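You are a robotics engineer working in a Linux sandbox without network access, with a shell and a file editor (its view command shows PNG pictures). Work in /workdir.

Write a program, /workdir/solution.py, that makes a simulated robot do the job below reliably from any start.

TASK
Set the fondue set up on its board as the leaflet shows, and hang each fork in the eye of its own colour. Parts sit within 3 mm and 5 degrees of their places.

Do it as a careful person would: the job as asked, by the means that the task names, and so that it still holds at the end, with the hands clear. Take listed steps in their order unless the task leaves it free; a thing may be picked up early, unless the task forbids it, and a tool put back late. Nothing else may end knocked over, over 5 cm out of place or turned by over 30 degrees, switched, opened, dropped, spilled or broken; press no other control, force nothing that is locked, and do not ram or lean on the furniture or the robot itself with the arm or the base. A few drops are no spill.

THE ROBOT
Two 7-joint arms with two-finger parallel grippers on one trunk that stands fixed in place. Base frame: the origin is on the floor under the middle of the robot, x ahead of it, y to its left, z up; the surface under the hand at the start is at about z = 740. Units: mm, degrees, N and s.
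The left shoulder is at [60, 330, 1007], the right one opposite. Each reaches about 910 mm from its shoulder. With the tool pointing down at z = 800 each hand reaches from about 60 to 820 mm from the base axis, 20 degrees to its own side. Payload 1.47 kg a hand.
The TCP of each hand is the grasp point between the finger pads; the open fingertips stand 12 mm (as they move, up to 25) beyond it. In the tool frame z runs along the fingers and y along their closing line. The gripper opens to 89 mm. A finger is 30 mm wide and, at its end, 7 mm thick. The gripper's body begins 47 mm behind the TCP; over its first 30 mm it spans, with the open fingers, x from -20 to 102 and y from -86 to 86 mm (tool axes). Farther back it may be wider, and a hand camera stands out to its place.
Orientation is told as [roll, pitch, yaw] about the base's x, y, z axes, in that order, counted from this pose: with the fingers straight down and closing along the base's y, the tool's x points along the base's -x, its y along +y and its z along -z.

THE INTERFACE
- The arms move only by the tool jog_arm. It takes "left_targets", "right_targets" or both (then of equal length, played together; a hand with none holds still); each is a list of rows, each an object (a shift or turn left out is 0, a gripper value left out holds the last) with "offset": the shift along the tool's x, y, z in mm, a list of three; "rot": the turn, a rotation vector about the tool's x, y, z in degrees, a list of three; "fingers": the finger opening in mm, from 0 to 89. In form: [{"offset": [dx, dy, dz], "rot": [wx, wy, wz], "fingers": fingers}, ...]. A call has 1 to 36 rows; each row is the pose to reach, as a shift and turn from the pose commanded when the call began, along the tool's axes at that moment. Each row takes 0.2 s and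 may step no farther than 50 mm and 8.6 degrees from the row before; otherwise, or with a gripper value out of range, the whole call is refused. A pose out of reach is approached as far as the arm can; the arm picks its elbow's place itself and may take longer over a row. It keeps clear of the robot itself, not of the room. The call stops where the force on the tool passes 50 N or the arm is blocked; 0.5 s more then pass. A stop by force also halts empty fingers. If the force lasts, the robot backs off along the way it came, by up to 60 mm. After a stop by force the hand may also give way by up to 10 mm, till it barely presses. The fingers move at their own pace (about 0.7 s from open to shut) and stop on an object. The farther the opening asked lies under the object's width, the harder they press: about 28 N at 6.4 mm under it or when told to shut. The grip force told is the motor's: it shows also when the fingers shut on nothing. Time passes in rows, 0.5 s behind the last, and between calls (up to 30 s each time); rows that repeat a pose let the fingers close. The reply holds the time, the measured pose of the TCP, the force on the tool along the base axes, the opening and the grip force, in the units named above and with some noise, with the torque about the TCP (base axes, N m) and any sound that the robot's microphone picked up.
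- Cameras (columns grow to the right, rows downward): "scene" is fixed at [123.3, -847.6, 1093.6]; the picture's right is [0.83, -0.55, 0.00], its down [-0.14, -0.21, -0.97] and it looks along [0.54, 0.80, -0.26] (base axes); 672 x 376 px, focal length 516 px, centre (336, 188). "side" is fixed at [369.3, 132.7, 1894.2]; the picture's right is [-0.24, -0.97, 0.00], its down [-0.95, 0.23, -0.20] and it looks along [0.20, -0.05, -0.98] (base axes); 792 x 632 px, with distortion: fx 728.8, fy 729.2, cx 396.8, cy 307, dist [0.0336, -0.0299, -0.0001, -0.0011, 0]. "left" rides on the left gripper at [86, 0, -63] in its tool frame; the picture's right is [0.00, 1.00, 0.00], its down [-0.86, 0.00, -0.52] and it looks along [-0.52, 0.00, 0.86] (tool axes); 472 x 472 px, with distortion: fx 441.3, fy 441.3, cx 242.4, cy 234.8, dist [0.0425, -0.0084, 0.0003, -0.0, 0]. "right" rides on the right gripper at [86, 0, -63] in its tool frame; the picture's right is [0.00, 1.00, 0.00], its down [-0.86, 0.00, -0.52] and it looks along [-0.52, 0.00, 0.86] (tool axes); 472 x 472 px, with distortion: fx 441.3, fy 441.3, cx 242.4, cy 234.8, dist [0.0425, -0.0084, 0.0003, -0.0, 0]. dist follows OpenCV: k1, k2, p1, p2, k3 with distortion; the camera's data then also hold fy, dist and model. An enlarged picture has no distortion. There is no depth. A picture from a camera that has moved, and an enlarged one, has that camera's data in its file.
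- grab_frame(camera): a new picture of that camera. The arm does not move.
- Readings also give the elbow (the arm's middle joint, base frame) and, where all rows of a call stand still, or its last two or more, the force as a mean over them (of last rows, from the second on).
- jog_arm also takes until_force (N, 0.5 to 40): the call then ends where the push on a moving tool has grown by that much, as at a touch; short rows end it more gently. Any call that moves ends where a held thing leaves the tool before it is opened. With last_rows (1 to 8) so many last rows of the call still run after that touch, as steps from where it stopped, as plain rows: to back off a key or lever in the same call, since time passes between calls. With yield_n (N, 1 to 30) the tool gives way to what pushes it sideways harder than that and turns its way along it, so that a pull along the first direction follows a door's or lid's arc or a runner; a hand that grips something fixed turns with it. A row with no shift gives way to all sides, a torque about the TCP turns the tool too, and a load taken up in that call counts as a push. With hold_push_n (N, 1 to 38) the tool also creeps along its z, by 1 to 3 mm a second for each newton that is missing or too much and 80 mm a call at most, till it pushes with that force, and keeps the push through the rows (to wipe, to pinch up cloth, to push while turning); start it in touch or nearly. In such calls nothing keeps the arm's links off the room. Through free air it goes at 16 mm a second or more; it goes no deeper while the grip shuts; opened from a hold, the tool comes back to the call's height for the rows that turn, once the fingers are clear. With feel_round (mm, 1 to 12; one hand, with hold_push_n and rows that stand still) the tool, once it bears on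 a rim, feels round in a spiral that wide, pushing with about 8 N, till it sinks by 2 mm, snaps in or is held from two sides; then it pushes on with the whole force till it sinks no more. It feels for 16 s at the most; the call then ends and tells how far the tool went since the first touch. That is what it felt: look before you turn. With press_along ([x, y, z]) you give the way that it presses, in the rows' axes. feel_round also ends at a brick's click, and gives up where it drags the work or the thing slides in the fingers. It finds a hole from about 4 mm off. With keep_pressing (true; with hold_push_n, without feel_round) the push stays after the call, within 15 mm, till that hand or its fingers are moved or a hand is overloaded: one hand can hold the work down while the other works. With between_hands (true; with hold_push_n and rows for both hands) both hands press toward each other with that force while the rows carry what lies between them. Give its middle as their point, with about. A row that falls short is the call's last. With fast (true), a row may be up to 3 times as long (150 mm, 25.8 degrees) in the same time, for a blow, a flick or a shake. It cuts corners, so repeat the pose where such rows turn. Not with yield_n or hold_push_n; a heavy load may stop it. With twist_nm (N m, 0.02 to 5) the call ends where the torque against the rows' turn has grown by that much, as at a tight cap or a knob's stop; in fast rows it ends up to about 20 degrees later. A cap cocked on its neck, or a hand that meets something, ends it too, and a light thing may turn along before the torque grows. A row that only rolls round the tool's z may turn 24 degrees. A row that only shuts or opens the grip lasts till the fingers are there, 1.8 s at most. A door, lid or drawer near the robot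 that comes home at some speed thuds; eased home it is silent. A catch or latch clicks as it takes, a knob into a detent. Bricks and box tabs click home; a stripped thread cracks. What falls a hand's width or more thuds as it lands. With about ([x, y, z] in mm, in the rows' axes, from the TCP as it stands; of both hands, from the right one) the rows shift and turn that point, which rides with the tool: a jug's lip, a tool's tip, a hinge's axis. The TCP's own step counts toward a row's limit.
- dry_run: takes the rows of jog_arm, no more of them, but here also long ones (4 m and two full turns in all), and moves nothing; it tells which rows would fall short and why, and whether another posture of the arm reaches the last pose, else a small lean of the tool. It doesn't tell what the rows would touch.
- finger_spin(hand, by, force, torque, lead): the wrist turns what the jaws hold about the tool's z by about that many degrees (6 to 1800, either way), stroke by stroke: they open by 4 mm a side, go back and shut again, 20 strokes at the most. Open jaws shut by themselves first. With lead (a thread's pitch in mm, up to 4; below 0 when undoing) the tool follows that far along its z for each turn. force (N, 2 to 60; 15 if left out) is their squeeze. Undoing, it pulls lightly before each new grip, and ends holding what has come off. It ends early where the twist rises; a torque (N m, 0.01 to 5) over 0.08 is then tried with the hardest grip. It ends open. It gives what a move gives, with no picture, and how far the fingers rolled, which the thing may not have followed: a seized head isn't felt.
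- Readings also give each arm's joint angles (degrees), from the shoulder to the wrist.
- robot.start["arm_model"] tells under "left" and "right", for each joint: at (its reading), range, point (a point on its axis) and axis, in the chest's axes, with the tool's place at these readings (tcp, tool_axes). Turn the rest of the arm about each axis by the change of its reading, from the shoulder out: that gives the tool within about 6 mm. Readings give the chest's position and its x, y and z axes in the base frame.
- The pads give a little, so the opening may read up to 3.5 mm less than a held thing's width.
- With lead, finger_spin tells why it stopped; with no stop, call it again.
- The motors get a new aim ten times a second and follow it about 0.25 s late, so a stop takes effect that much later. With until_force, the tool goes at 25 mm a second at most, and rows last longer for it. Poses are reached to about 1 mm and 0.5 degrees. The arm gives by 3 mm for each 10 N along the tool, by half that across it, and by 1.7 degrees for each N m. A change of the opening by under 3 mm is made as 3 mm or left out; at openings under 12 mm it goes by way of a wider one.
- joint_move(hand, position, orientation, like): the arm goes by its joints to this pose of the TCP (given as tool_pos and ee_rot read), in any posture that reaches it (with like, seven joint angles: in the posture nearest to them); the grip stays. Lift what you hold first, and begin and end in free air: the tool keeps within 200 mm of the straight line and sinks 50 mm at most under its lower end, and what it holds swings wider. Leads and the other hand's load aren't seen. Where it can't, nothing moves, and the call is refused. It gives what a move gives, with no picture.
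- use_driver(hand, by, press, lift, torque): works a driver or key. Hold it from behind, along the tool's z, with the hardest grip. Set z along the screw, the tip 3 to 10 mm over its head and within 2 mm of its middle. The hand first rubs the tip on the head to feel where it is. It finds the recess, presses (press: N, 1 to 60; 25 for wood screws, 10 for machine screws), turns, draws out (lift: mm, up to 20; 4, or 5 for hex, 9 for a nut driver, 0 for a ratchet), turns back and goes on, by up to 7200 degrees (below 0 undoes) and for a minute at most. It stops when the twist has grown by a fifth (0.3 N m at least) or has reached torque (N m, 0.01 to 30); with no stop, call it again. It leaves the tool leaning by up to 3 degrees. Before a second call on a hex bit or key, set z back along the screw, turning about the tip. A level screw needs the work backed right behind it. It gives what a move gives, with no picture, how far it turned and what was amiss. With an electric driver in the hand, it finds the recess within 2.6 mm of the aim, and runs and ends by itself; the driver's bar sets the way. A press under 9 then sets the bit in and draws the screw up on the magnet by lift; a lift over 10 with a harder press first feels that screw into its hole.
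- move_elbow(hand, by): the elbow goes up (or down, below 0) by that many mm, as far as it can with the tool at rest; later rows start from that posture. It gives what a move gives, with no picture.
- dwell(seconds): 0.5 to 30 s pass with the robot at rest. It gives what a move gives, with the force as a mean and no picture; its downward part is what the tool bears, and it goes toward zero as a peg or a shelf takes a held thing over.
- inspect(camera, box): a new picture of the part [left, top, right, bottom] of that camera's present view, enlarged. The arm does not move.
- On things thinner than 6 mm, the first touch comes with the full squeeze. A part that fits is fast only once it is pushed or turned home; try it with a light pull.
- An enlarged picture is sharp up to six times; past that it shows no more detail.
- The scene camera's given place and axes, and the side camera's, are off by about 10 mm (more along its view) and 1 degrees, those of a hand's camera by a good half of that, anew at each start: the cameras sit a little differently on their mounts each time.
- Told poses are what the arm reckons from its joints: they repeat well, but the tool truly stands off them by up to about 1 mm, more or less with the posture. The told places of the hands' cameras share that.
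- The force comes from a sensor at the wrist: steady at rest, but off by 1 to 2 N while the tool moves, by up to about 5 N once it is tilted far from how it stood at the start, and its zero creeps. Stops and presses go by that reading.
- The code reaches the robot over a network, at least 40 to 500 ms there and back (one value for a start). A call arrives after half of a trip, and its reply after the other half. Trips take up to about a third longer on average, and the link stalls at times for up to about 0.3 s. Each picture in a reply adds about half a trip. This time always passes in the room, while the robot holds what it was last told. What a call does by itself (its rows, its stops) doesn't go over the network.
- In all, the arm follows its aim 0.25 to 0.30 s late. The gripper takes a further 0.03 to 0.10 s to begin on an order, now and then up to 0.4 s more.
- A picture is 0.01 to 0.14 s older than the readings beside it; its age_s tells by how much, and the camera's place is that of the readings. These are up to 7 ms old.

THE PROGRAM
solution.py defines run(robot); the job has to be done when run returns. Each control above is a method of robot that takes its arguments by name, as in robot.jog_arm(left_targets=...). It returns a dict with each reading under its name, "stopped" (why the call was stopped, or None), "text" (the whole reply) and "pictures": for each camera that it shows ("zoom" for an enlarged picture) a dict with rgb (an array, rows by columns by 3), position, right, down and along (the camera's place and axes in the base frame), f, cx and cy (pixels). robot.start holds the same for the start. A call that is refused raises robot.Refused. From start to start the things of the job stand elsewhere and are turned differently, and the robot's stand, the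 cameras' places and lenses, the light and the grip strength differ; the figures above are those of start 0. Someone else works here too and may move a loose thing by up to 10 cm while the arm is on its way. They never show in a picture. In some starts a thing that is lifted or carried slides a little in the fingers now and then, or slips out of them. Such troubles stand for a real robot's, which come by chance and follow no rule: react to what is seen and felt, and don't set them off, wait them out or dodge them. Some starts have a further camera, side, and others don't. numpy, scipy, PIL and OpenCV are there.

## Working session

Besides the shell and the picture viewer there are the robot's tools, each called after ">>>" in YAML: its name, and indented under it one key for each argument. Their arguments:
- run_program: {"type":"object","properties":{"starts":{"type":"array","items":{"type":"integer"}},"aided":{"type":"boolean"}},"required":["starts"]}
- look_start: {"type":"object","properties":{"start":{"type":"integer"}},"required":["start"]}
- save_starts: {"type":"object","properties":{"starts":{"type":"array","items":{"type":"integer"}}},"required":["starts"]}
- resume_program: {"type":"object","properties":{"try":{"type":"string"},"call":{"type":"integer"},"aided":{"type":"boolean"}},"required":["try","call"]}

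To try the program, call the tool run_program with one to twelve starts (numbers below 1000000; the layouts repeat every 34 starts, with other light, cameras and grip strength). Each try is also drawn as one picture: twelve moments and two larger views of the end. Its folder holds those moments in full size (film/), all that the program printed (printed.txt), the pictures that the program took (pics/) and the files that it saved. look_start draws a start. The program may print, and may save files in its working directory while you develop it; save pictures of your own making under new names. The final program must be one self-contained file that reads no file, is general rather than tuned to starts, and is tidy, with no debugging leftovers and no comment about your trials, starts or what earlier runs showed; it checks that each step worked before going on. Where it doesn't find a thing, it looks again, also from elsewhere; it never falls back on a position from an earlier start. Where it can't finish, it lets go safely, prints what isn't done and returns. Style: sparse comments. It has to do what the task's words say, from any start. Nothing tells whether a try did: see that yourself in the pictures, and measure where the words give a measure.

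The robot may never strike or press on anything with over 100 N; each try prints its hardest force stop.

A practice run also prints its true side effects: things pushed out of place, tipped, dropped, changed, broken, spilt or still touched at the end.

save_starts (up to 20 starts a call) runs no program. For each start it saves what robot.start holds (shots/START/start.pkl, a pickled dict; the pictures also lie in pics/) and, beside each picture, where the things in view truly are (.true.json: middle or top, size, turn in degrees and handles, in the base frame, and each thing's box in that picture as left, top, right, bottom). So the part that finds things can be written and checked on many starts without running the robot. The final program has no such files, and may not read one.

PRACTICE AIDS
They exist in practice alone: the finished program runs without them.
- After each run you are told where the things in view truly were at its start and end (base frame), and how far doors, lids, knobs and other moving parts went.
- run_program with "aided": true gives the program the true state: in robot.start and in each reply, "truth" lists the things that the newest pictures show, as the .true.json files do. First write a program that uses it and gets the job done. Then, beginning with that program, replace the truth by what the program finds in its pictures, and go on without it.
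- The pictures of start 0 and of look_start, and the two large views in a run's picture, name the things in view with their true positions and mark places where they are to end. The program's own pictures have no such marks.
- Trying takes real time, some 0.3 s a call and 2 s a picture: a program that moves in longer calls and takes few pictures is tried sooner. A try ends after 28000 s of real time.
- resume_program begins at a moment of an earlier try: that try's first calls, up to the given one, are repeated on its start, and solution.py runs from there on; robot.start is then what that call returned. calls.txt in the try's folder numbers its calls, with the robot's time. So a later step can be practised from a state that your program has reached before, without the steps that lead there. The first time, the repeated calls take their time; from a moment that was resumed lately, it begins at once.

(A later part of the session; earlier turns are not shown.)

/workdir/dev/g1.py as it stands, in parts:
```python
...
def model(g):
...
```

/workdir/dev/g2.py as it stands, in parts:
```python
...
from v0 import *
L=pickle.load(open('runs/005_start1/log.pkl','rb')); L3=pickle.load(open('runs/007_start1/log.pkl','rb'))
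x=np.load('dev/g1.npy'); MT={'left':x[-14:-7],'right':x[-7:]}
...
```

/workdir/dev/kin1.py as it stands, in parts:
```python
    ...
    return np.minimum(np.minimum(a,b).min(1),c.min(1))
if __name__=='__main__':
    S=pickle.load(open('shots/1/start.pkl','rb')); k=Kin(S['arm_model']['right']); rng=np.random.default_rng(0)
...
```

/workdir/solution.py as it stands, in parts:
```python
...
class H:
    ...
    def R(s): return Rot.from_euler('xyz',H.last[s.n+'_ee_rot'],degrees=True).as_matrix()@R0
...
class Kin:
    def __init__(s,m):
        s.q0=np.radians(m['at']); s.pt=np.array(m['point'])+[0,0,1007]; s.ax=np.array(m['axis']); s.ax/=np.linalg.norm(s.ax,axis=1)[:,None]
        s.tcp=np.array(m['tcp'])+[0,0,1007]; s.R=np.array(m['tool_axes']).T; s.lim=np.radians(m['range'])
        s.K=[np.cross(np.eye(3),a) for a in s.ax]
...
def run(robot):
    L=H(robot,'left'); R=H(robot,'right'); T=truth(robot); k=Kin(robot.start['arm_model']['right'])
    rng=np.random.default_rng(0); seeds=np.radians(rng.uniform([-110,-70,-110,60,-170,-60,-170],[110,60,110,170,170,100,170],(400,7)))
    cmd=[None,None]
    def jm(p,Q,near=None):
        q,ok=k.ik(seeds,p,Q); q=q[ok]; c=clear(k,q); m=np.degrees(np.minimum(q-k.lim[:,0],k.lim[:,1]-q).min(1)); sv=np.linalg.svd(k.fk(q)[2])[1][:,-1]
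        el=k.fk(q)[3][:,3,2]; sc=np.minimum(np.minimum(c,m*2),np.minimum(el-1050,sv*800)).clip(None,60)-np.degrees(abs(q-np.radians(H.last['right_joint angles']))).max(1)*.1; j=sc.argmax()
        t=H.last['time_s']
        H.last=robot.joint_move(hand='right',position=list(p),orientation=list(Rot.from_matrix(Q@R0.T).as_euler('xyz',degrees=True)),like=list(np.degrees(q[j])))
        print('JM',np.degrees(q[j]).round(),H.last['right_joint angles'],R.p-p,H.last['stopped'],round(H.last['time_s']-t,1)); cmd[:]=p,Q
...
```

View /workdir/dev/m.png

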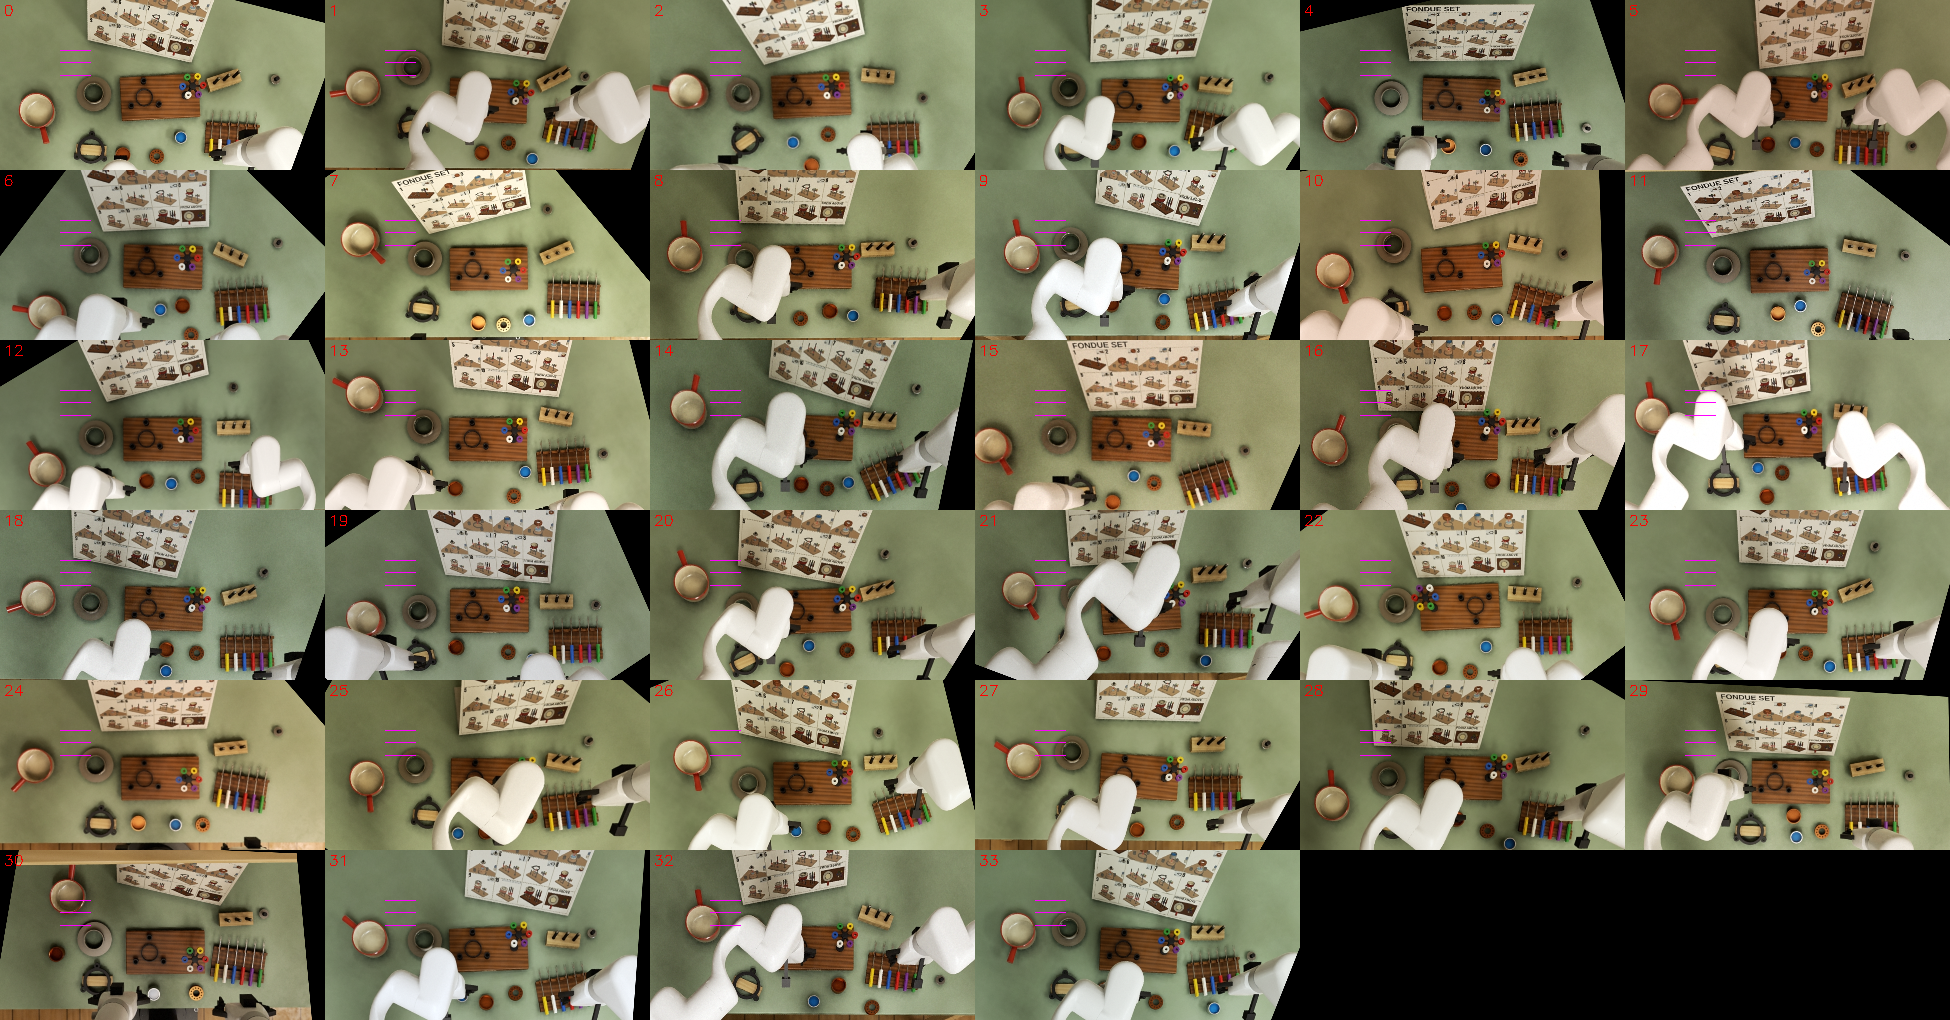

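```bash
cd /workdir; python - <<'E'
import cv2,numpy as np
ims=[cv2.resize(cv2.imread(f'shots/{i}/pics/000_scene.png'),(320,179),interpolation=cv2.INTER_AREA) for i in range(34)]
for i,m in enumerate(ims): cv2.putText(m,str(i),(3,15),0,.5,(0,0,255))
ims+=[ims[0]*0]*2
cv2.imwrite('dev/m.png',np.vstack([np.hstack(ims[i:i+6]) for i in range(0,36,6)]))
E
```

```text
(no output)
```

View /workdir/dev/m.png

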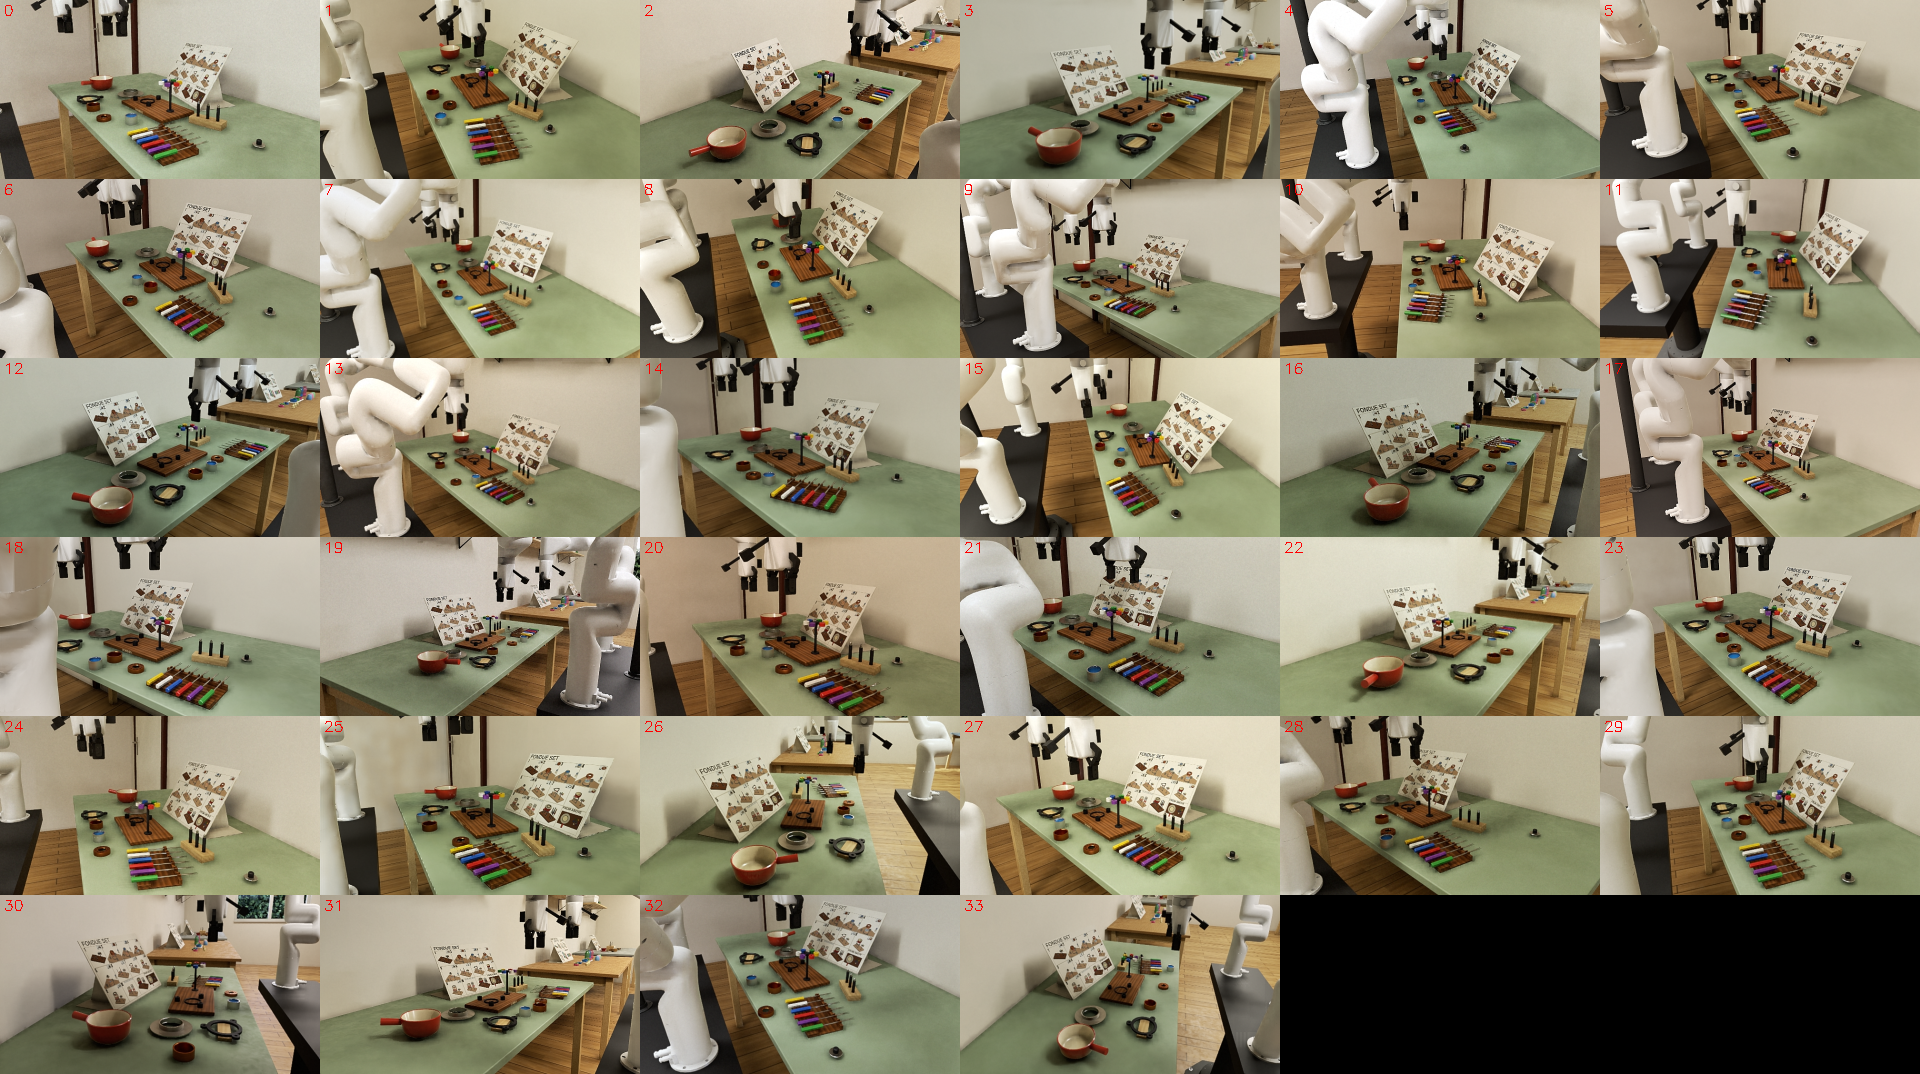

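```bash
cd /workdir; cat > src/a_base.py <<'E'
"""Sets up the fondue set on its board and hangs each fork in the eye of its colour.

Lengths are in mm and angles in degrees. Poses are 4 x 4 matrices in the base frame.
"""
import itertools
from dataclasses import dataclass, field
from functools import cached_property

import cv2
import numpy as np
from scipy import ndimage
from scipy.optimize import least_squares
from scipy.spatial.transform import Rotation

TABLE = 740.0


class Setback(Exception):
    """A step did not work; it may be tried again."""


# ---------------------------------------------------------------- poses

def frame(position=(0, 0, 0), rotation=None):
    pose = np.eye(4)
    pose[:3, 3] = position
    if rotation is not None:
        pose[:3, :3] = rotation
    return pose


def shift(x=0.0, y=0.0, z=0.0):
    return frame((x, y, z))


def turn(axis, angle):
    c, s = np.cos(np.radians(angle)), np.sin(np.radians(angle))
    i, j = {"x": (1, 2), "y": (2, 0), "z": (0, 1)}[axis]
    pose = np.eye(4)
    pose[i, i], pose[i, j], pose[j, i], pose[j, j] = c, -s, s, c
    return pose


def nudge(six):
    return frame(six[:3], Rotation.from_rotvec(six[3:], degrees=True).as_matrix())


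def as_six(pose):
    return np.r_[pose[:3, 3], Rotation.from_matrix(pose[:3, :3]).as_rotvec(degrees=True)]


def standing(x, y, z, yaw=0.0):
    return shift(x, y, z) @ turn("z", yaw)


def pointing(bearing, tilt):
    """Fingers down, then tilted towards the bearing; the camera is on that side."""
    return turn("z", bearing) @ turn("y", -tilt) @ turn("x", 180)


def at_height(pose, z):
    return shift(z=z - pose[2, 3]) @ pose


def inverse(pose):
    return np.linalg.inv(pose)


def apply(pose, points):
    return np.asarray(points, float) @ np.swapaxes(pose[..., :3, :3], -1, -2) + pose[..., None, :3, 3]


def yaw_of(pose):
    return np.degrees(np.arctan2(pose[1, 0], pose[0, 0]))


def lean_of(pose):
    return np.degrees(np.arccos(np.clip(pose[2, 2], -1, 1)))


def wrap(angle, period=360.0):
    return (angle + period / 2) % period - period / 2


def length(vectors):
    return np.linalg.norm(vectors, axis=-1)


def unit(vectors):
    return vectors / (length(vectors)[..., None] + 1e-9)


def apart(a, b):
    six = as_six(inverse(a) @ b)
    return length(six[:3]), length(six[3:])


def offset(a, b):
    """Level distance between two poses."""
    return length(a[:2, 3] - b[:2, 3])


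def between(a, b, shares):
    """Poses on the straight way from a to b; both may be stacks of poses."""
    shares = np.asarray(shares, float)[:, None]
    spin = Rotation.from_matrix(np.swapaxes(a[..., :3, :3], -1, -2) @ b[..., :3, :3]).as_rotvec()
    spins = spin[..., None, :] * shares
    poses = np.zeros(spins.shape[:-1] + (4, 4))
    turns = Rotation.from_rotvec(spins.reshape(-1, 3)).as_matrix().reshape(spins.shape + (3,))
    poses[..., :3, :3] = a[..., None, :3, :3] @ turns
    poses[..., 3] = a[..., None, :, 3] + (b - a)[..., None, :, 3] * shares
    return poses

E
cat > src/b_arm.py <<'E'

# ---------------------------------------------------------------- arms

FINGERS_DOWN = np.diag([-1.0, 1.0, -1.0])
AMPLE = 30.0  # a margin beyond this earns a plan nothing more
FINGER_BALLS = 12


def fingertip(opening):
    """How far the fingertips stand beyond the TCP."""
    return np.interp(opening, (0, 12, 30, 47, 60, 75, 89), (24.1, 24.8, 24.4, 23.1, 20.8, 17.1, 12.4))


def tool_balls(opening):
    """Balls (x, y, z, radius) that cover the gripper; the fingers' come first."""
    tip, half = fingertip(opening), opening / 2
    finger = ((11.5, 3.5, 4, 4), (8, 7, 21, 8), (6, 11, 42, 11))
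    balls = [(i * x, j * (half + y), tip - z, r) for x, y, z, r in finger for i in (1, -1) for j in (1, -1)]
    balls += [(0, j * (30 + 0.42 * opening), -62, 21) for j in (1, -1)]
    balls += [(0, 0, -68, 22), (0, 28, -105, 38), (0, -28, -105, 38), (-42, 0, -100, 30),
              (88, 0, -66, 22), (56, 0, -98, 16), (0, 0, -165, 48), (0, 0, -240, 52)]
    return np.array(balls)


def prism(pose, top, radius=0.0, half=(0.0, 0.0), lean=0.0):
    """An obstacle that rises from the table: a rounded rectangle, which may lean along its x."""
    return np.array([pose[0, 3], pose[1, 3], np.radians(yaw_of(pose)), *half, radius, top, lean])


def room_gaps(centres, radii, obstacles):
    x, y, z = np.moveaxis(centres.astype(np.float32), -1, 0)
    gaps = np.full(x.shape, 500, np.float32)
    for cx, cy, yaw, half_x, half_y, radius, top, lean in np.float32(obstacles):
        c, s, dx, dy = np.cos(yaw), np.sin(yaw), x - cx, y - cy
        u = np.abs(c * dx + s * dy - lean * (np.minimum(z, top) - TABLE)) - half_x
        v = np.abs(c * dy - s * dx) - half_y
        side = np.hypot(np.maximum(u, 0), np.maximum(v, 0)) - radius
        gaps = np.minimum(gaps, np.hypot(np.maximum(side, 0), np.maximum(z - top, 0)))
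    return gaps - radii


def tool_gap(poses, opening, obstacles):
    """Clearance of the gripper. The fingers are meant to come near things, and so count less."""
    balls = tool_balls(opening)
    centres = apply(poses, balls[:, :3])
    gaps = room_gaps(centres, balls[:, 3], obstacles)
    body = np.minimum(gaps, centres[..., 2] - balls[:, 3] - TABLE)[..., FINGER_BALLS:]
    return np.minimum(4 * gaps[..., :FINGER_BALLS].min(-1), 1.5 * body.min(-1))


def segment_gaps(points, a, b):
    along = np.clip(((points - a) * (b - a)).sum(-1) / ((b - a) ** 2).sum(-1), 0, 1)
    return length(points - a - along[..., None] * (b - a))


class Chain:
    """The joints of one arm; every method takes a batch of postures (radians)."""

    def __init__(self, model, chest):
        self.zero = np.radians(model["at"])
        self.low, self.high = np.radians(model["range"]).T
        self.points = apply(chest, model["point"])
        self.axes = unit(np.array(model["axis"]) @ chest[:3, :3].T)
        self.tool = chest @ frame(model["tcp"], Rotation.from_matrix(np.transpose(model["tool_axes"])).as_matrix())
        self.skews = [np.cross(np.eye(3), axis) for axis in self.axes]

    def forward(self, q):
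        spin, move = np.tile(np.eye(3), (len(q), 1, 1)), np.zeros((len(q), 3))
        axes, joints = np.zeros((2, len(q), 7, 3))
        for i, skew in enumerate(self.skews):
            axes[:, i], joints[:, i] = spin @ self.axes[i], spin @ self.points[i] + move
            angle = (q[:, i] - self.zero[i])[:, None, None]
            spin = spin @ (np.eye(3) + np.sin(angle) * skew + (1 - np.cos(angle)) * (skew @ skew))
            move = joints[:, i] - spin @ self.points[i]
        poses = np.tile(np.eye(4), (len(q), 1, 1))
        poses[:, :3, :3], poses[:, :3, 3] = spin @ self.tool[:3, :3], spin @ self.tool[:3, 3] + move
        jacobians = np.concatenate([np.cross(axes, poses[:, None, :3, 3] - joints) / 1000, axes], 2)
        return poses, np.swapaxes(jacobians, 1, 2), joints

    def solve(self, q, goals, steps):
        """Least joint motion towards the goals, which is also how the arm follows rows."""
        for _ in range(steps):
            poses, jac, _ = self.forward(q)
            spins = goals[..., :3, :3] @ np.swapaxes(poses[:, :3, :3], 1, 2)
            error = np.c_[(goals[..., :3, 3] - poses[:, :3, 3]) / 1000, Rotation.from_matrix(spins).as_rotvec()]
            back = np.swapaxes(jac, 1, 2)
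            step = (back @ np.linalg.solve(jac @ back + 1e-5 * np.eye(6), error[..., None]))[..., 0]
            q = np.clip(q + step / np.maximum(1, np.abs(step).max(1, keepdims=True) / 0.5), self.low, self.high)
        return q, length(error) < 2e-3

    def limb_balls(self, joints):
        elbow, wrist = joints[:, 3:4], joints[:, 4:5]
        shares = np.array([0, 0.3, 0.55, 0.8, 1])[:, None]
        return elbow + (wrist - elbow) * shares, np.array([62, 70, 60, 45, 50.0])

    def own_gap(self, poses, joints, balls):
        """Clearance of the wrist, the gripper and its load from the rest of this arm."""
        limbs, radii = self.limb_balls(joints)
        centres = np.concatenate([apply(poses, balls[:, :3]), limbs[:, 3:]], 1)
        radii = np.r_[balls[:, 3], radii[3:]]
        shoulder = joints[:, :1]
        foot = segment_gaps(centres, shoulder - (0, 0, 300), shoulder) - radii - 68
        upper = segment_gaps(centres, shoulder, joints[:, 2:3]) - radii - 55
        fore = segment_gaps(centres, joints[:, 3:4], joints[:, 4:5]) - radii - 42
        fore = fore[:, :-2][:, balls[:, 2] > -150]
        return np.minimum(np.minimum(foot, upper).min(1), fore.min(1))

    def margin(self, q, opening, obstacles):
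        poses, jac, joints = self.forward(q)
        limits = np.degrees(np.minimum(q - self.low, self.high - q).min(1))
        ease = np.sqrt(np.abs(np.linalg.eigvalsh(jac @ np.swapaxes(jac, 1, 2))[:, 0]))
        limbs, radii = self.limb_balls(joints)
        room = room_gaps(limbs, radii, obstacles).min(1)
        above = (limbs[..., 2] - radii).min(1) - TABLE - 80
        own = self.own_gap(poses, joints, tool_balls(opening))
        return np.min([2.5 * limits, 450 * ease, room - 10, above, own], 0)


@dataclass
class Plan:
    hand: "Hand"
    choice: object
    posture: np.ndarray
    margin: float
    score: float


class Hand:
    """One arm with its gripper and camera."""

    def __init__(self, robot, readings, name):
        self.robot, self.readings, self.name = robot, readings, name
        self.side = 1 if name == "left" else -1
        chest = frame(readings["chest position"], np.transpose(readings["chest axes"]))
        self.chain = Chain(readings["arm_model"][name], chest)
        self.shoulder = self.chain.points[0]
        self.aim = self.pose
        self.opening = self.gap
        self.mount = np.eye(4)
        self.other = None

    @property
    def pose(self):
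        spin = Rotation.from_euler("xyz", self.readings[f"{self.name}_ee_rot"], degrees=True).as_matrix()
        return frame(self.readings[f"{self.name}_tool_pos"], spin @ FINGERS_DOWN)

    @property
    def posture(self):
        return np.radians(self.readings[f"{self.name}_joint angles"])

    @property
    def gap(self):
        return self.readings[f"{self.name}_finger_gap"]

    @property
    def force(self):
        return np.array(self.readings[f"{self.name}_contact_force"])

    def bearing(self, pose):
        return np.degrees(np.arctan2(pose[1, 3] - self.shoulder[1], pose[0, 3] - self.shoulder[0]))

    def call(self, control, **arguments):
        try:
            reply = getattr(self.robot, control)(**arguments)
        except self.robot.Refused as refusal:
            raise Setback(f"{control} was refused: {refusal}") from None
        self.readings.update({key: value for key, value in reply.items() if key.startswith(("left_", "right_"))})
        return reply

    def follow(self, poses, **options):
        """Runs through the poses; gives why it stopped, or None."""
        for first in range(0, len(poses), 22 if not options else 36):
            batch = poses[first:first + (22 if not options else 36)]
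            sixes = [as_six(inverse(self.aim) @ pose) for pose in batch]
            rows = [{"offset": six[:3].tolist(), "rot": six[3:].tolist()} for six in sixes]
            stopped = self.call("jog_arm", **{f"{self.name}_targets": rows}, **options)["stopped"]
            self.aim = batch[-1]
            if stopped:
                self.aim = self.pose
                return stopped
        return None

    def move(self, *goals, pace=40.0):
        """Straight moves through free air."""
        poses = [self.aim]
        for goal in goals:
            distance, angle = apart(poses[-1], goal)
            count = int(1.3 * max(distance / pace, angle / min(8, pace / 4))) + 1
            shares = np.arange(1, count + 1) / count
            poses += list(between(poses[-1], goal, shares - 0.045 * np.sin(2 * np.pi * shares)))
        stopped = self.follow(poses[1:] + [poses[-1]] * 2)
        distance, angle = apart(self.pose, goals[-1])
        if stopped or distance > 6 or angle > 3:
            self.aim = self.pose
            raise Setback(stopped or f"the {self.name} hand fell short by {distance:.0f} mm and {angle:.0f} degrees")
        self.aim = between(self.aim, self.pose, [0.3])[0]

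    def feel(self, goal, force, pace=2.0):
        """A slow straight move that ends at a touch; tells whether it touched."""
        distance, angle = apart(self.aim, goal)
        count = int(max(distance / pace, angle / 2)) + 1
        poses = list(between(self.aim, goal, np.arange(1, count + 1) / count))
        return self.follow(poses + [goal] * 2, until_force=force) is not None

    def fingers(self, opening):
        self.opening = float(np.clip(opening, 0, 89))
        self.call("jog_arm", **{f"{self.name}_targets": [{"fingers": self.opening}]})

    def seeds(self, goals):
        """Postures from which to search for each goal: the elbow swung both ways, the wrist both ways."""
        bearings = np.arctan2(goals[:, 1, 3] - self.shoulder[1], goals[:, 0, 3] - self.shoulder[0])
        rolls = bearings - np.arctan2(goals[:, 1, 0], goals[:, 0, 0])
        shapes = [(-0.9 * swing, -0.2, swing, 1.9, flip, 1.1 if flip == 0 else -0.8, flip)
                  for swing in (0, 0.6, -0.6, 1.3, -1.3) for flip in (0, 2.6, -2.6)]
        q = np.tile(shapes, (len(goals), 1, 1))
        q[..., 0] += bearings[:, None]
        q[..., 6] = wrap(q[..., 6] + rolls[:, None], 2 * np.pi)
        return np.concatenate([np.clip(q, self.chain.low, self.chain.high),
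                               np.tile(self.posture, (len(goals), 1, 1))], 1)

    def rate(self, paths, opening, obstacles):
        """For each path of poses: the best posture to begin with, and the least margin along it."""
        seeds = self.seeds(paths[:, 0])
        owner = np.repeat(np.arange(len(paths)), seeds.shape[1])
        first, reached = self.chain.solve(seeds.reshape(-1, 7), paths[owner, 0], 16)
        q, margins = first.copy(), np.where(reached, AMPLE, -1.0)
        for step in range(paths.shape[1]):
            live = margins > 0
            if not live.any():
                break
            q[live], reached = self.chain.solve(q[live], paths[owner[live], step], 4)
            margins[live] = np.minimum(margins[live], np.where(reached, self.chain.margin(q[live], opening, obstacles), -1))
        detour = length(first - self.posture) + 2 * np.abs(first[:, 2]) + np.abs(first[:, 4])
        best = (margins - 0.8 * detour).reshape(len(paths), -1).argmax(1) + np.arange(len(paths)) * seeds.shape[1]
        return first[best], margins[best], 0.8 * detour[best]

    def way_gap(self, q, load, obstacles):
        poses, _, joints = self.chain.forward(q)
        balls = np.vstack([tool_balls(max(self.opening, self.gap)), load])
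        limbs, radii = self.chain.limb_balls(joints)
        centres, radii = np.concatenate([apply(poses, balls[:, :3]), limbs], 1), np.r_[balls[:, 3], radii]
        room = np.minimum(room_gaps(centres, radii, obstacles), centres[..., 2] - radii - TABLE - 60)
        headroom = np.maximum(1330 - centres[..., 2], 620 - centres[..., 0]) + 60 - radii
        other = (length(centres[:, :, None] - self.other.balls()[:, :3]) - self.other.balls()[:, 3]).min(2) - radii
        return np.minimum(np.min([room, headroom, other], 0).min(1), self.chain.own_gap(poses, joints, balls) + 20)

    def balls(self):
        poses, _, joints = self.chain.forward(self.posture[None])
        tool, (limbs, radii) = tool_balls(89)[FINGER_BALLS - 4:], self.chain.limb_balls(joints)
        return np.vstack([np.c_[apply(poses[0], tool[:, :3]), tool[:, 3]], np.c_[limbs[0], radii],
                          np.r_[self.shoulder, 80], np.r_[joints[0, :3:2].mean(0), 70]])

    def travel(self, goal, obstacles, load=np.zeros((0, 4))):
        """Goes to a posture by the joints, round the obstacles."""
        start, shares = self.posture, np.linspace(0, 1, 13)[:, None]
        wanted = min(40, self.way_gap(np.array([start, goal]), load, obstacles).min() - 4)
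        random = np.random.default_rng(0)
        routes = []
        for spread in (0, 0.25, 0.5, 0.8):
            vias = (start + goal) / 2 + spread * random.normal(size=(90 if spread else 1, 7))
            vias = np.clip(vias, self.chain.low + 0.1, self.chain.high - 0.1)[:, None]
            ways = np.concatenate([start + (vias - start) * shares, vias + (goal - vias) * shares[1:]], 1)
            gaps = self.way_gap(ways.reshape(-1, 7), load, obstacles).reshape(len(ways), -1).min(1)
            lengths = length(np.diff(ways, axis=1)).sum(1)
            routes += [(min(gap, wanted), -far, way) for gap, far, way in zip(gaps, lengths, ways)]
            gap, _, way = max(routes, key=lambda route: route[:2])
            if gap >= wanted:
                break
        if gap < min(15, wanted):
            raise Setback(f"the {self.name} arm has no free way")
        self.hop(way)

    def hop(self, way):
        poses = self.chain.forward(way)[0]
        line = np.linspace(0, 1, len(way))[:, None]
        straight = np.abs(way - way[0] - (way[-1] - way[0]) * line).max() < 0.03
        bulge = segment_gaps(poses[:, :3, 3], poses[0, :3, 3], poses[-1, :3, 3] + 0.01).max()
        sag = min(poses[0, 2, 3], poses[-1, 2, 3]) - poses[:, 2, 3].min()
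        if len(way) < 3 or (straight and bulge < 90 and sag < 25):
            angles = Rotation.from_matrix(poses[-1, :3, :3] @ FINGERS_DOWN).as_euler("xyz", degrees=True)
            try:
                stopped = self.call("joint_move", hand=self.name, position=poses[-1, :3, 3].tolist(),
                                    orientation=angles.tolist(), like=np.degrees(way[-1]).tolist())["stopped"]
            except Setback:
                if len(way) < 3:
                    raise
            else:
                self.aim = self.pose if stopped else poses[-1]
                if stopped:
                    raise Setback(stopped)
                return
        self.hop(way[:len(way) // 2 + 1])
        self.hop(way[len(way) // 2:])


def choose(options, steps, opening, obstacles):
    """The best plan among options (cost, hand, choice, key poses); None if none will do."""
    best = None
    for hand in dict.fromkeys(option[1] for option in options):
        own = [option for option in options if option[1] is hand]
        keys = np.array([option[3] for option in own])
        stretch = length(apply(keys, [(0, 0, -247)])[..., 0, :] - hand.shoulder).max(1)
        near = np.flatnonzero(stretch < 712)
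        if not len(near):
            continue
        keys = keys[near]
        legs = [between(keys[:, i], keys[:, i + 1], np.arange(1, n + 1) / n) for i, n in enumerate(steps)]
        paths = np.concatenate([keys[:, :1]] + legs, 1)
        gaps = np.minimum(tool_gap(paths, opening, obstacles).min(1), AMPLE)
        costs = np.array([own[i][0] for i in near])
        hopes = np.minimum(gaps, (716 - stretch[near]) * 1.2) - costs
        order = [i for i in np.argsort(-hopes, kind="stable") if gaps[i] > 2]
        for first in range(0, min(len(order), 320), 40):
            batch = order[first:first + 40]
            if best and best.score + 6 >= hopes[batch[0]]:
                break
            postures, margins, detours = hand.rate(paths[batch], opening, obstacles)
            for i, posture, margin, detour in zip(batch, postures, margins, detours):
                margin = min(margin, gaps[i])
                score = margin - costs[i] - detour - 2 * max(0, 10 - margin)
                if margin > 2 and (best is None or score > best.score):
                    best = Plan(hand, own[near[i]][2], posture, margin, score)
    return best

E
cat > dev/hook.py <<'E'


# ---- dev logging
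import pickle as _pk, time as _time, zlib as _zl
class _Log:
    def __init__(s, r): s.r=r; s.start=r.start; s.Refused=r.Refused; s.log=[]; s.last=dict(r.start); s.truth=r.start.get('truth'); s.tag=''; s.n=0
    def __getattr__(s, n):
        def f(**k):
            s.n+=1
            o=getattr(s.r,n)(**k)
            s.last.update({a:b for a,b in o.items() if a not in('pictures','truth')})
            if o.get('truth') is not None: s.truth=o['truth']
            for c,p in (o.get('pictures') or {}).items():
                s.log.append(dict(tag=s.tag,call=s.n,hand=k.get('camera'),pic={a:b for a,b in p.items() if a!='rgb'},read={a:b for a,b in s.last.items() if a not in('pictures','truth','text','arm_model')},truth=o.get('truth'),extra=dict(EXTRA)))
            if o.get('stopped') and 'changed by as much' not in o['stopped']: print('   [stopped]',s.n,o['stopped'][:200])
            t=o.get('text') or ''
            if 'sound' in t or 'hear' in t: print('   [sound]',s.n,[l for l in t.split('\n') if 'sound' in l or 'hear' in l])
            return o
        return f
    def dump(s): _pk.dump(s.log,open('log.pkl','wb'))
EXTRA={}
np.set_printoptions(precision=2,suppress=True,linewidth=190)
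E
cat > dev/x5.py <<'E'
MOUNT=frame((86,0,-63),np.array([[0,1,0],[-.8562,0,-.5167],[-.5167,0,.8562]]).T)
def run(robot):
    robot=_Log(robot); rd=dict(robot.start); L,R=Hand(robot,rd,'left'),Hand(robot,rd,'right'); L.other,R.other=R,L
    room=[prism(shift(650,0),TABLE+170,half=(500,900))]
    def go(h,T,ob=room):
        p=choose([(0,h,0,[T,T])],[1],89,ob); 
        if p is None: print('none',h.name,T[:3,3]); return False
        t=robot.last['time_s']; n=robot.n; h.travel(p.posture,ob); h.move(T); print(h.name,T[:3,3].round(),np.degrees(p.posture).round(),round(p.margin),'err',np.degrees(h.posture-p.posture).round(),robot.n-n,round(robot.last['time_s']-t,1)); return True
    def cam(x,y,z,az,t):
        Q=pointing(az,t); return shift(*(np.array([x,y,z])-Q[:3,:3]@[86,0,-63]))@Q
    try:
        b=[t for t in robot.truth if t['name']=='fondue board'][0]; B=standing(*b['centre'][:2],TABLE,b['yaw'])
        for h in (L,R): go(h,cam(470,h.side*450,1180,0,33))
        for h in (L,R):
            for x,y,t in ((470,450,33),(590,430,54),(590,150,54),(450,160,33)):
                go(h,cam(x,h.side*y,1180,0,t)); robot.tag='survey'; robot.grab_frame(camera=h.name)
            ob=[prism(B,TABLE+25,half=(155,85)),prism(B@shift(100),TABLE+145,48),prism(shift(B[0,3]+200,B[1,3]),TABLE+260,half=(90,300),lean=.55),prism(shift(650,0),TABLE+90,half=(500,900))]
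            for az,t,d,aim in ((0,35,400,20),(65,30,290,10),(-65,35,300,30),(0,62,260,20),(10,8,300,0)):
                Q=pointing(az-h.side*25,t); c=apply(B,[(aim,0,70)])[0]-(Q@MOUNT)[:3,2]*d
                if go(h,shift(*(c-Q[:3,:3]@[86,0,-63]))@Q,ob): robot.tag='board'; robot.grab_frame(camera=h.name)
            go(h,cam(400,h.side*560,1150,h.side*20,15),ob)
    finally: robot.dump()
E
cat src/a_base.py src/b_arm.py dev/hook.py dev/x5.py > solution.py; python -c "import solution"
```

```text
(no output)
```

>>> run_program:
  starts: [30]
  aided: true

```text
start 30: the program ran to its end; ended at 95 s after 69 calls; force stops 0; side effects: none; picture: runs/009_start30/film.png
truly, at the start (base frame, mm): fondue board middle [507.0, -5.0, 812.0], turned -90.0 degrees; stove leg middle [634.0, -241.0, 785.0], turned -87.0 degrees; stove leg middle [636.0, -281.0, 785.0], turned -87.0 degrees; stove leg middle [638.0, -321.0, 785.0], turned -87.0 degrees; burner bowl middle [504.0, 423.0, 753.0], turned -93.0 degrees; fuel tin middle [348.0, 42.0, 756.0], turned -31.0 degrees; burner cover middle [345.0, -125.0, 747.0], turned -22.0 degrees; burner snuffer middle [653.0, -395.0, 752.0], turned 76.0 degrees; stove ring middle [405.0, 265.0, 756.0], turned -91.0 degrees; fondue pot middle [760.0, 361.0, 775.0], turned 81.0 degrees; splash guard middle [560.0, 275.0, 753.0], turned -90.0 degrees; red fondue fork middle [471.0, -311.0, 761.0], turned -98.0 degrees; yellow fondue fork middle [485.0, -210.0, 761.0], turned -98.0 degrees; green fondue fork middle [462.0, -379.0, 761.0], turned -98.0 degrees; blue fondue fork middle [476.0, -278.0, 761.0], turned -98.0 degrees; white fondue fork middle [480.0, -244.0, 761.0], turned -98.0 degrees
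truly, at the end (base frame, mm): fondue board middle [507.0, -5.0, 812.0], turned -90.0 degrees; stove leg middle [634.0, -241.0, 785.0], turned -87.0 degrees; stove leg middle [636.0, -281.0, 785.0], turned -87.0 degrees; stove leg middle [638.0, -321.0, 785.0], turned -87.0 degrees; burner bowl middle [504.0, 423.0, 753.0], turned -93.0 degrees; fuel tin middle [348.0, 42.0, 756.0], turned -31.0 degrees; burner cover middle [345.0, -125.0, 747.0], turned -22.0 degrees; burner snuffer middle [653.0, -395.0, 752.0], turned 76.0 degrees; stove ring middle [405.0, 265.0, 756.0], turned -91.0 degrees; fondue pot middle [760.0, 361.0, 775.0], turned 81.0 degrees; splash guard middle [560.0, 275.0, 753.0], turned -90.0 degrees; red fondue fork middle [471.0, -311.0, 761.0], turned -98.0 degrees; yellow fondue fork middle [485.0, -210.0, 761.0], turned -98.0 degrees; green fondue fork middle [462.0, -379.0, 761.0], turned -98.0 degrees; blue fondue fork middle [476.0, -278.0, 761.0], turned -98.0 degrees; white fondue fork middle [480.0, -244.0, 761.0], turned -98.0 degrees
left [ 432.  450. 1080.] [-19. -41.  -4. 145.  13.  45. -29.] 30 err [ 0. -0. -0.  0. -0. -0. -0.] 2 4.4
right [ 432. -450. 1080.] [-16. -41.  -6. 145.  11.  45. -27.] 30 err [ 0. -0. -0.  0. -0. -0.  0.] 2 4.2
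left [ 432.  450. 1080.] [-19. -41.  -4. 145.  13.  45. -29.] 30 err [ 0. -0. -0.  0. -0. -0. -0.] 2 2.1
left [ 590.  430. 1073.] [ -5. -14.  -1. 137.  53.   6. -57.] 30 err [ 3. -0. -3.  0. -1. -1.  0.] 2 3.0
left [ 590.  150. 1073.] [-42. -22.  59. 136. -12.   5.  35.] 30 err [-0. -0.  0. -0.  0.  0. -0.] 2 4.1
left [ 412.  160. 1080.] [ 14. -41.  16. 144.  -7.  47.  32.] 30 err [-0. -0.  0. -0.  0. -0. -0.] 2 3.3
left [ 451.    1. 1108.] [ 22. -18.  19. 125.  -6.  39.  20.] 30 err [-1. -0.  1.  0.  0. -0. -0.] 2 3.4
left [ 478.  -39. 1002.] [ 11.  24.  53.  93. -48.  83. 113.] 30 err [ 0. -0. -0.  0.  0. -0. -0.] 2 4.0
left [ 507.   20. 1008.] [ 12.   3.  12. 115.  39.  54. -87.] 30 err [-7.  0.  8.  0. -0. -0.  0.] 3 7.8
left [400.  25. 928.] [ 15.   9.  50. 160.  47. -57. -17.] 30 err [ 1. -0. -1. -0.  0.  0.  0.] 3 5.2
left [ 547.  -16. 1012.] [34. 18.  3. 89. -4. 66. 23.] 30 err [-1. -0.  1.  0. -0. -0.  0.] 3 5.5
left [ 337.  537. 1067.] [-23. -39. -13. 138.  -5.  66. -12.] 30 err [ 0.  0. -0. -0. -0. -0.  0.] 3 4.2
right [ 432. -450. 1080.] [-16. -41.  -6. 145.  11.  45. -27.] 30 err [-0. -0. -0.  0.  0. -0.  0.] 2 2.0
right [ 590. -430. 1073.] [ -6. -14.  -0. 137.  54.   7. -58.] 30 err [ 2. -0. -2.  0. -1.  0.  0.] 2 3.1
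right [ 590. -150. 1073.] [ 21. -10.  -3. 130. -64.  17.  74.] 30 err [-3.  0.  2. -0.  1. -0. -1.] 2 4.7
right [ 412. -160. 1080.] [ 33. -39.   0. 143. -23.  50.  45.] 30 err [-2. -0.  1.  0.  1. -0. -1.] 2 3.2
right [ 451.  -51. 1108.] [ 34. -24.   4. 131.  -9.  39.  18.] 30 err [ 0.  0. -0.  0. -0. -0.  0.] 2 2.7
right [ 507.  -52. 1002.] [ 34.   1. -12. 115.  34.  56. -86.] 30 err [-2. -0.  2.  0. -0. -0. -0.] 2 4.3
right [ 465.    0. 1008.] [ 40.   9.  14. 105. -39.  74. 108.] 30 err [ 4. -0. -5.  0.  1. -1. -1.] 3 6.8
right [400. -75. 928.] [  40.  -21.   -1.  158. -146.   22.  153.] 30 err [ 2. -0. -2.  0.  1.  1. -1.] 2 4.4
right [ 541.   19. 1012.] [36. 17.  0. 91. -0. 65.  1.] 30 err [-1.  0.  1. -0. -1.  0.  0.] 3 5.9
right [ 337. -537. 1067.] [-37. -38.  -2. 138.   4.  66. -20.] 30 err [-0.  0.  0. -0. -0. -0.  0.] 3 6.2
```

```bash
cd /workdir; ls runs/009_start30/pics | grep png | tr '\n' ' '; cat > dev/lg.py <<'E'
import pickle,sys,cv2,numpy as np,glob,os
def rundir(r):
    return r if os.path.isdir(str(r)) else glob.glob('/workdir/runs/%03d_*'%int(r))[0]
def load(r):
    d=rundir(r); L=pickle.load(open(d+'/log.pkl','rb')); fs=sorted([f for f in glob.glob(d+'/pics/*.png') if not os.path.basename(f).startswith('000')],key=lambda f:int(os.path.basename(f).split('_')[0]))
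    for l,f in zip(L,fs[len(fs)-len(L):]): l['pic']['rgb']=cv2.imread(f)[...,::-1].copy(); l['file']=f
    return L
def mont(ims,nc,fn='/workdir/dev/m.png'):
    h=max(i.shape[0] for i in ims);w=max(i.shape[1] for i in ims)
    ims=[np.pad(i,((0,h-i.shape[0]),(0,w-i.shape[1]),(0,0))) for i in ims]
    while len(ims)%nc: ims.append(ims[0]*0)
    cv2.imwrite(fn,np.vstack([np.hstack(ims[i:i+nc]) for i in range(0,len(ims),nc)]))
if __name__=='__main__':
    L=load(sys.argv[1]); a=sys.argv[2]
    ids=[i for i,l in enumerate(L) if any(t in l['tag'] for t in a[1:].split(','))] if a[0]==':' else eval(a)
    nc=int(sys.argv[3]); sc=float(sys.argv[4]) if len(sys.argv)>4 else 1; ims=[]
    for i in ids:
        im=L[i]['pic']['rgb'][...,::-1].copy()
        if len(sys.argv)>5: im=(255*(im/255.)**float(sys.argv[5])).astype(np.uint8)
        im=cv2.resize(im,None,fx=sc,fy=sc,interpolation=cv2.INTER_AREA if sc<1 else cv2.INTER_CUBIC)
        cv2.putText(im,'%d %s'%(i,L[i]['tag']),(5,15),0,0.5,(255,0,255),1); ims.append(im)
    mont(ims,nc); print(len(L))
E
python dev/lg.py 9 "range(18)" 6 .66
```

```text
000_left.png 000_right.png 000_scene.png 000_side.png 008_left.png 012_left.png 016_left.png 019_left.png 023_left.png 027_left.png 032_left.png 037_left.png 042_left.png 049_right.png 053_right.png 056_right.png 060_right.png 063_right.png 067_right.png 072_right.png 076_right.png 081_right.png 18
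```

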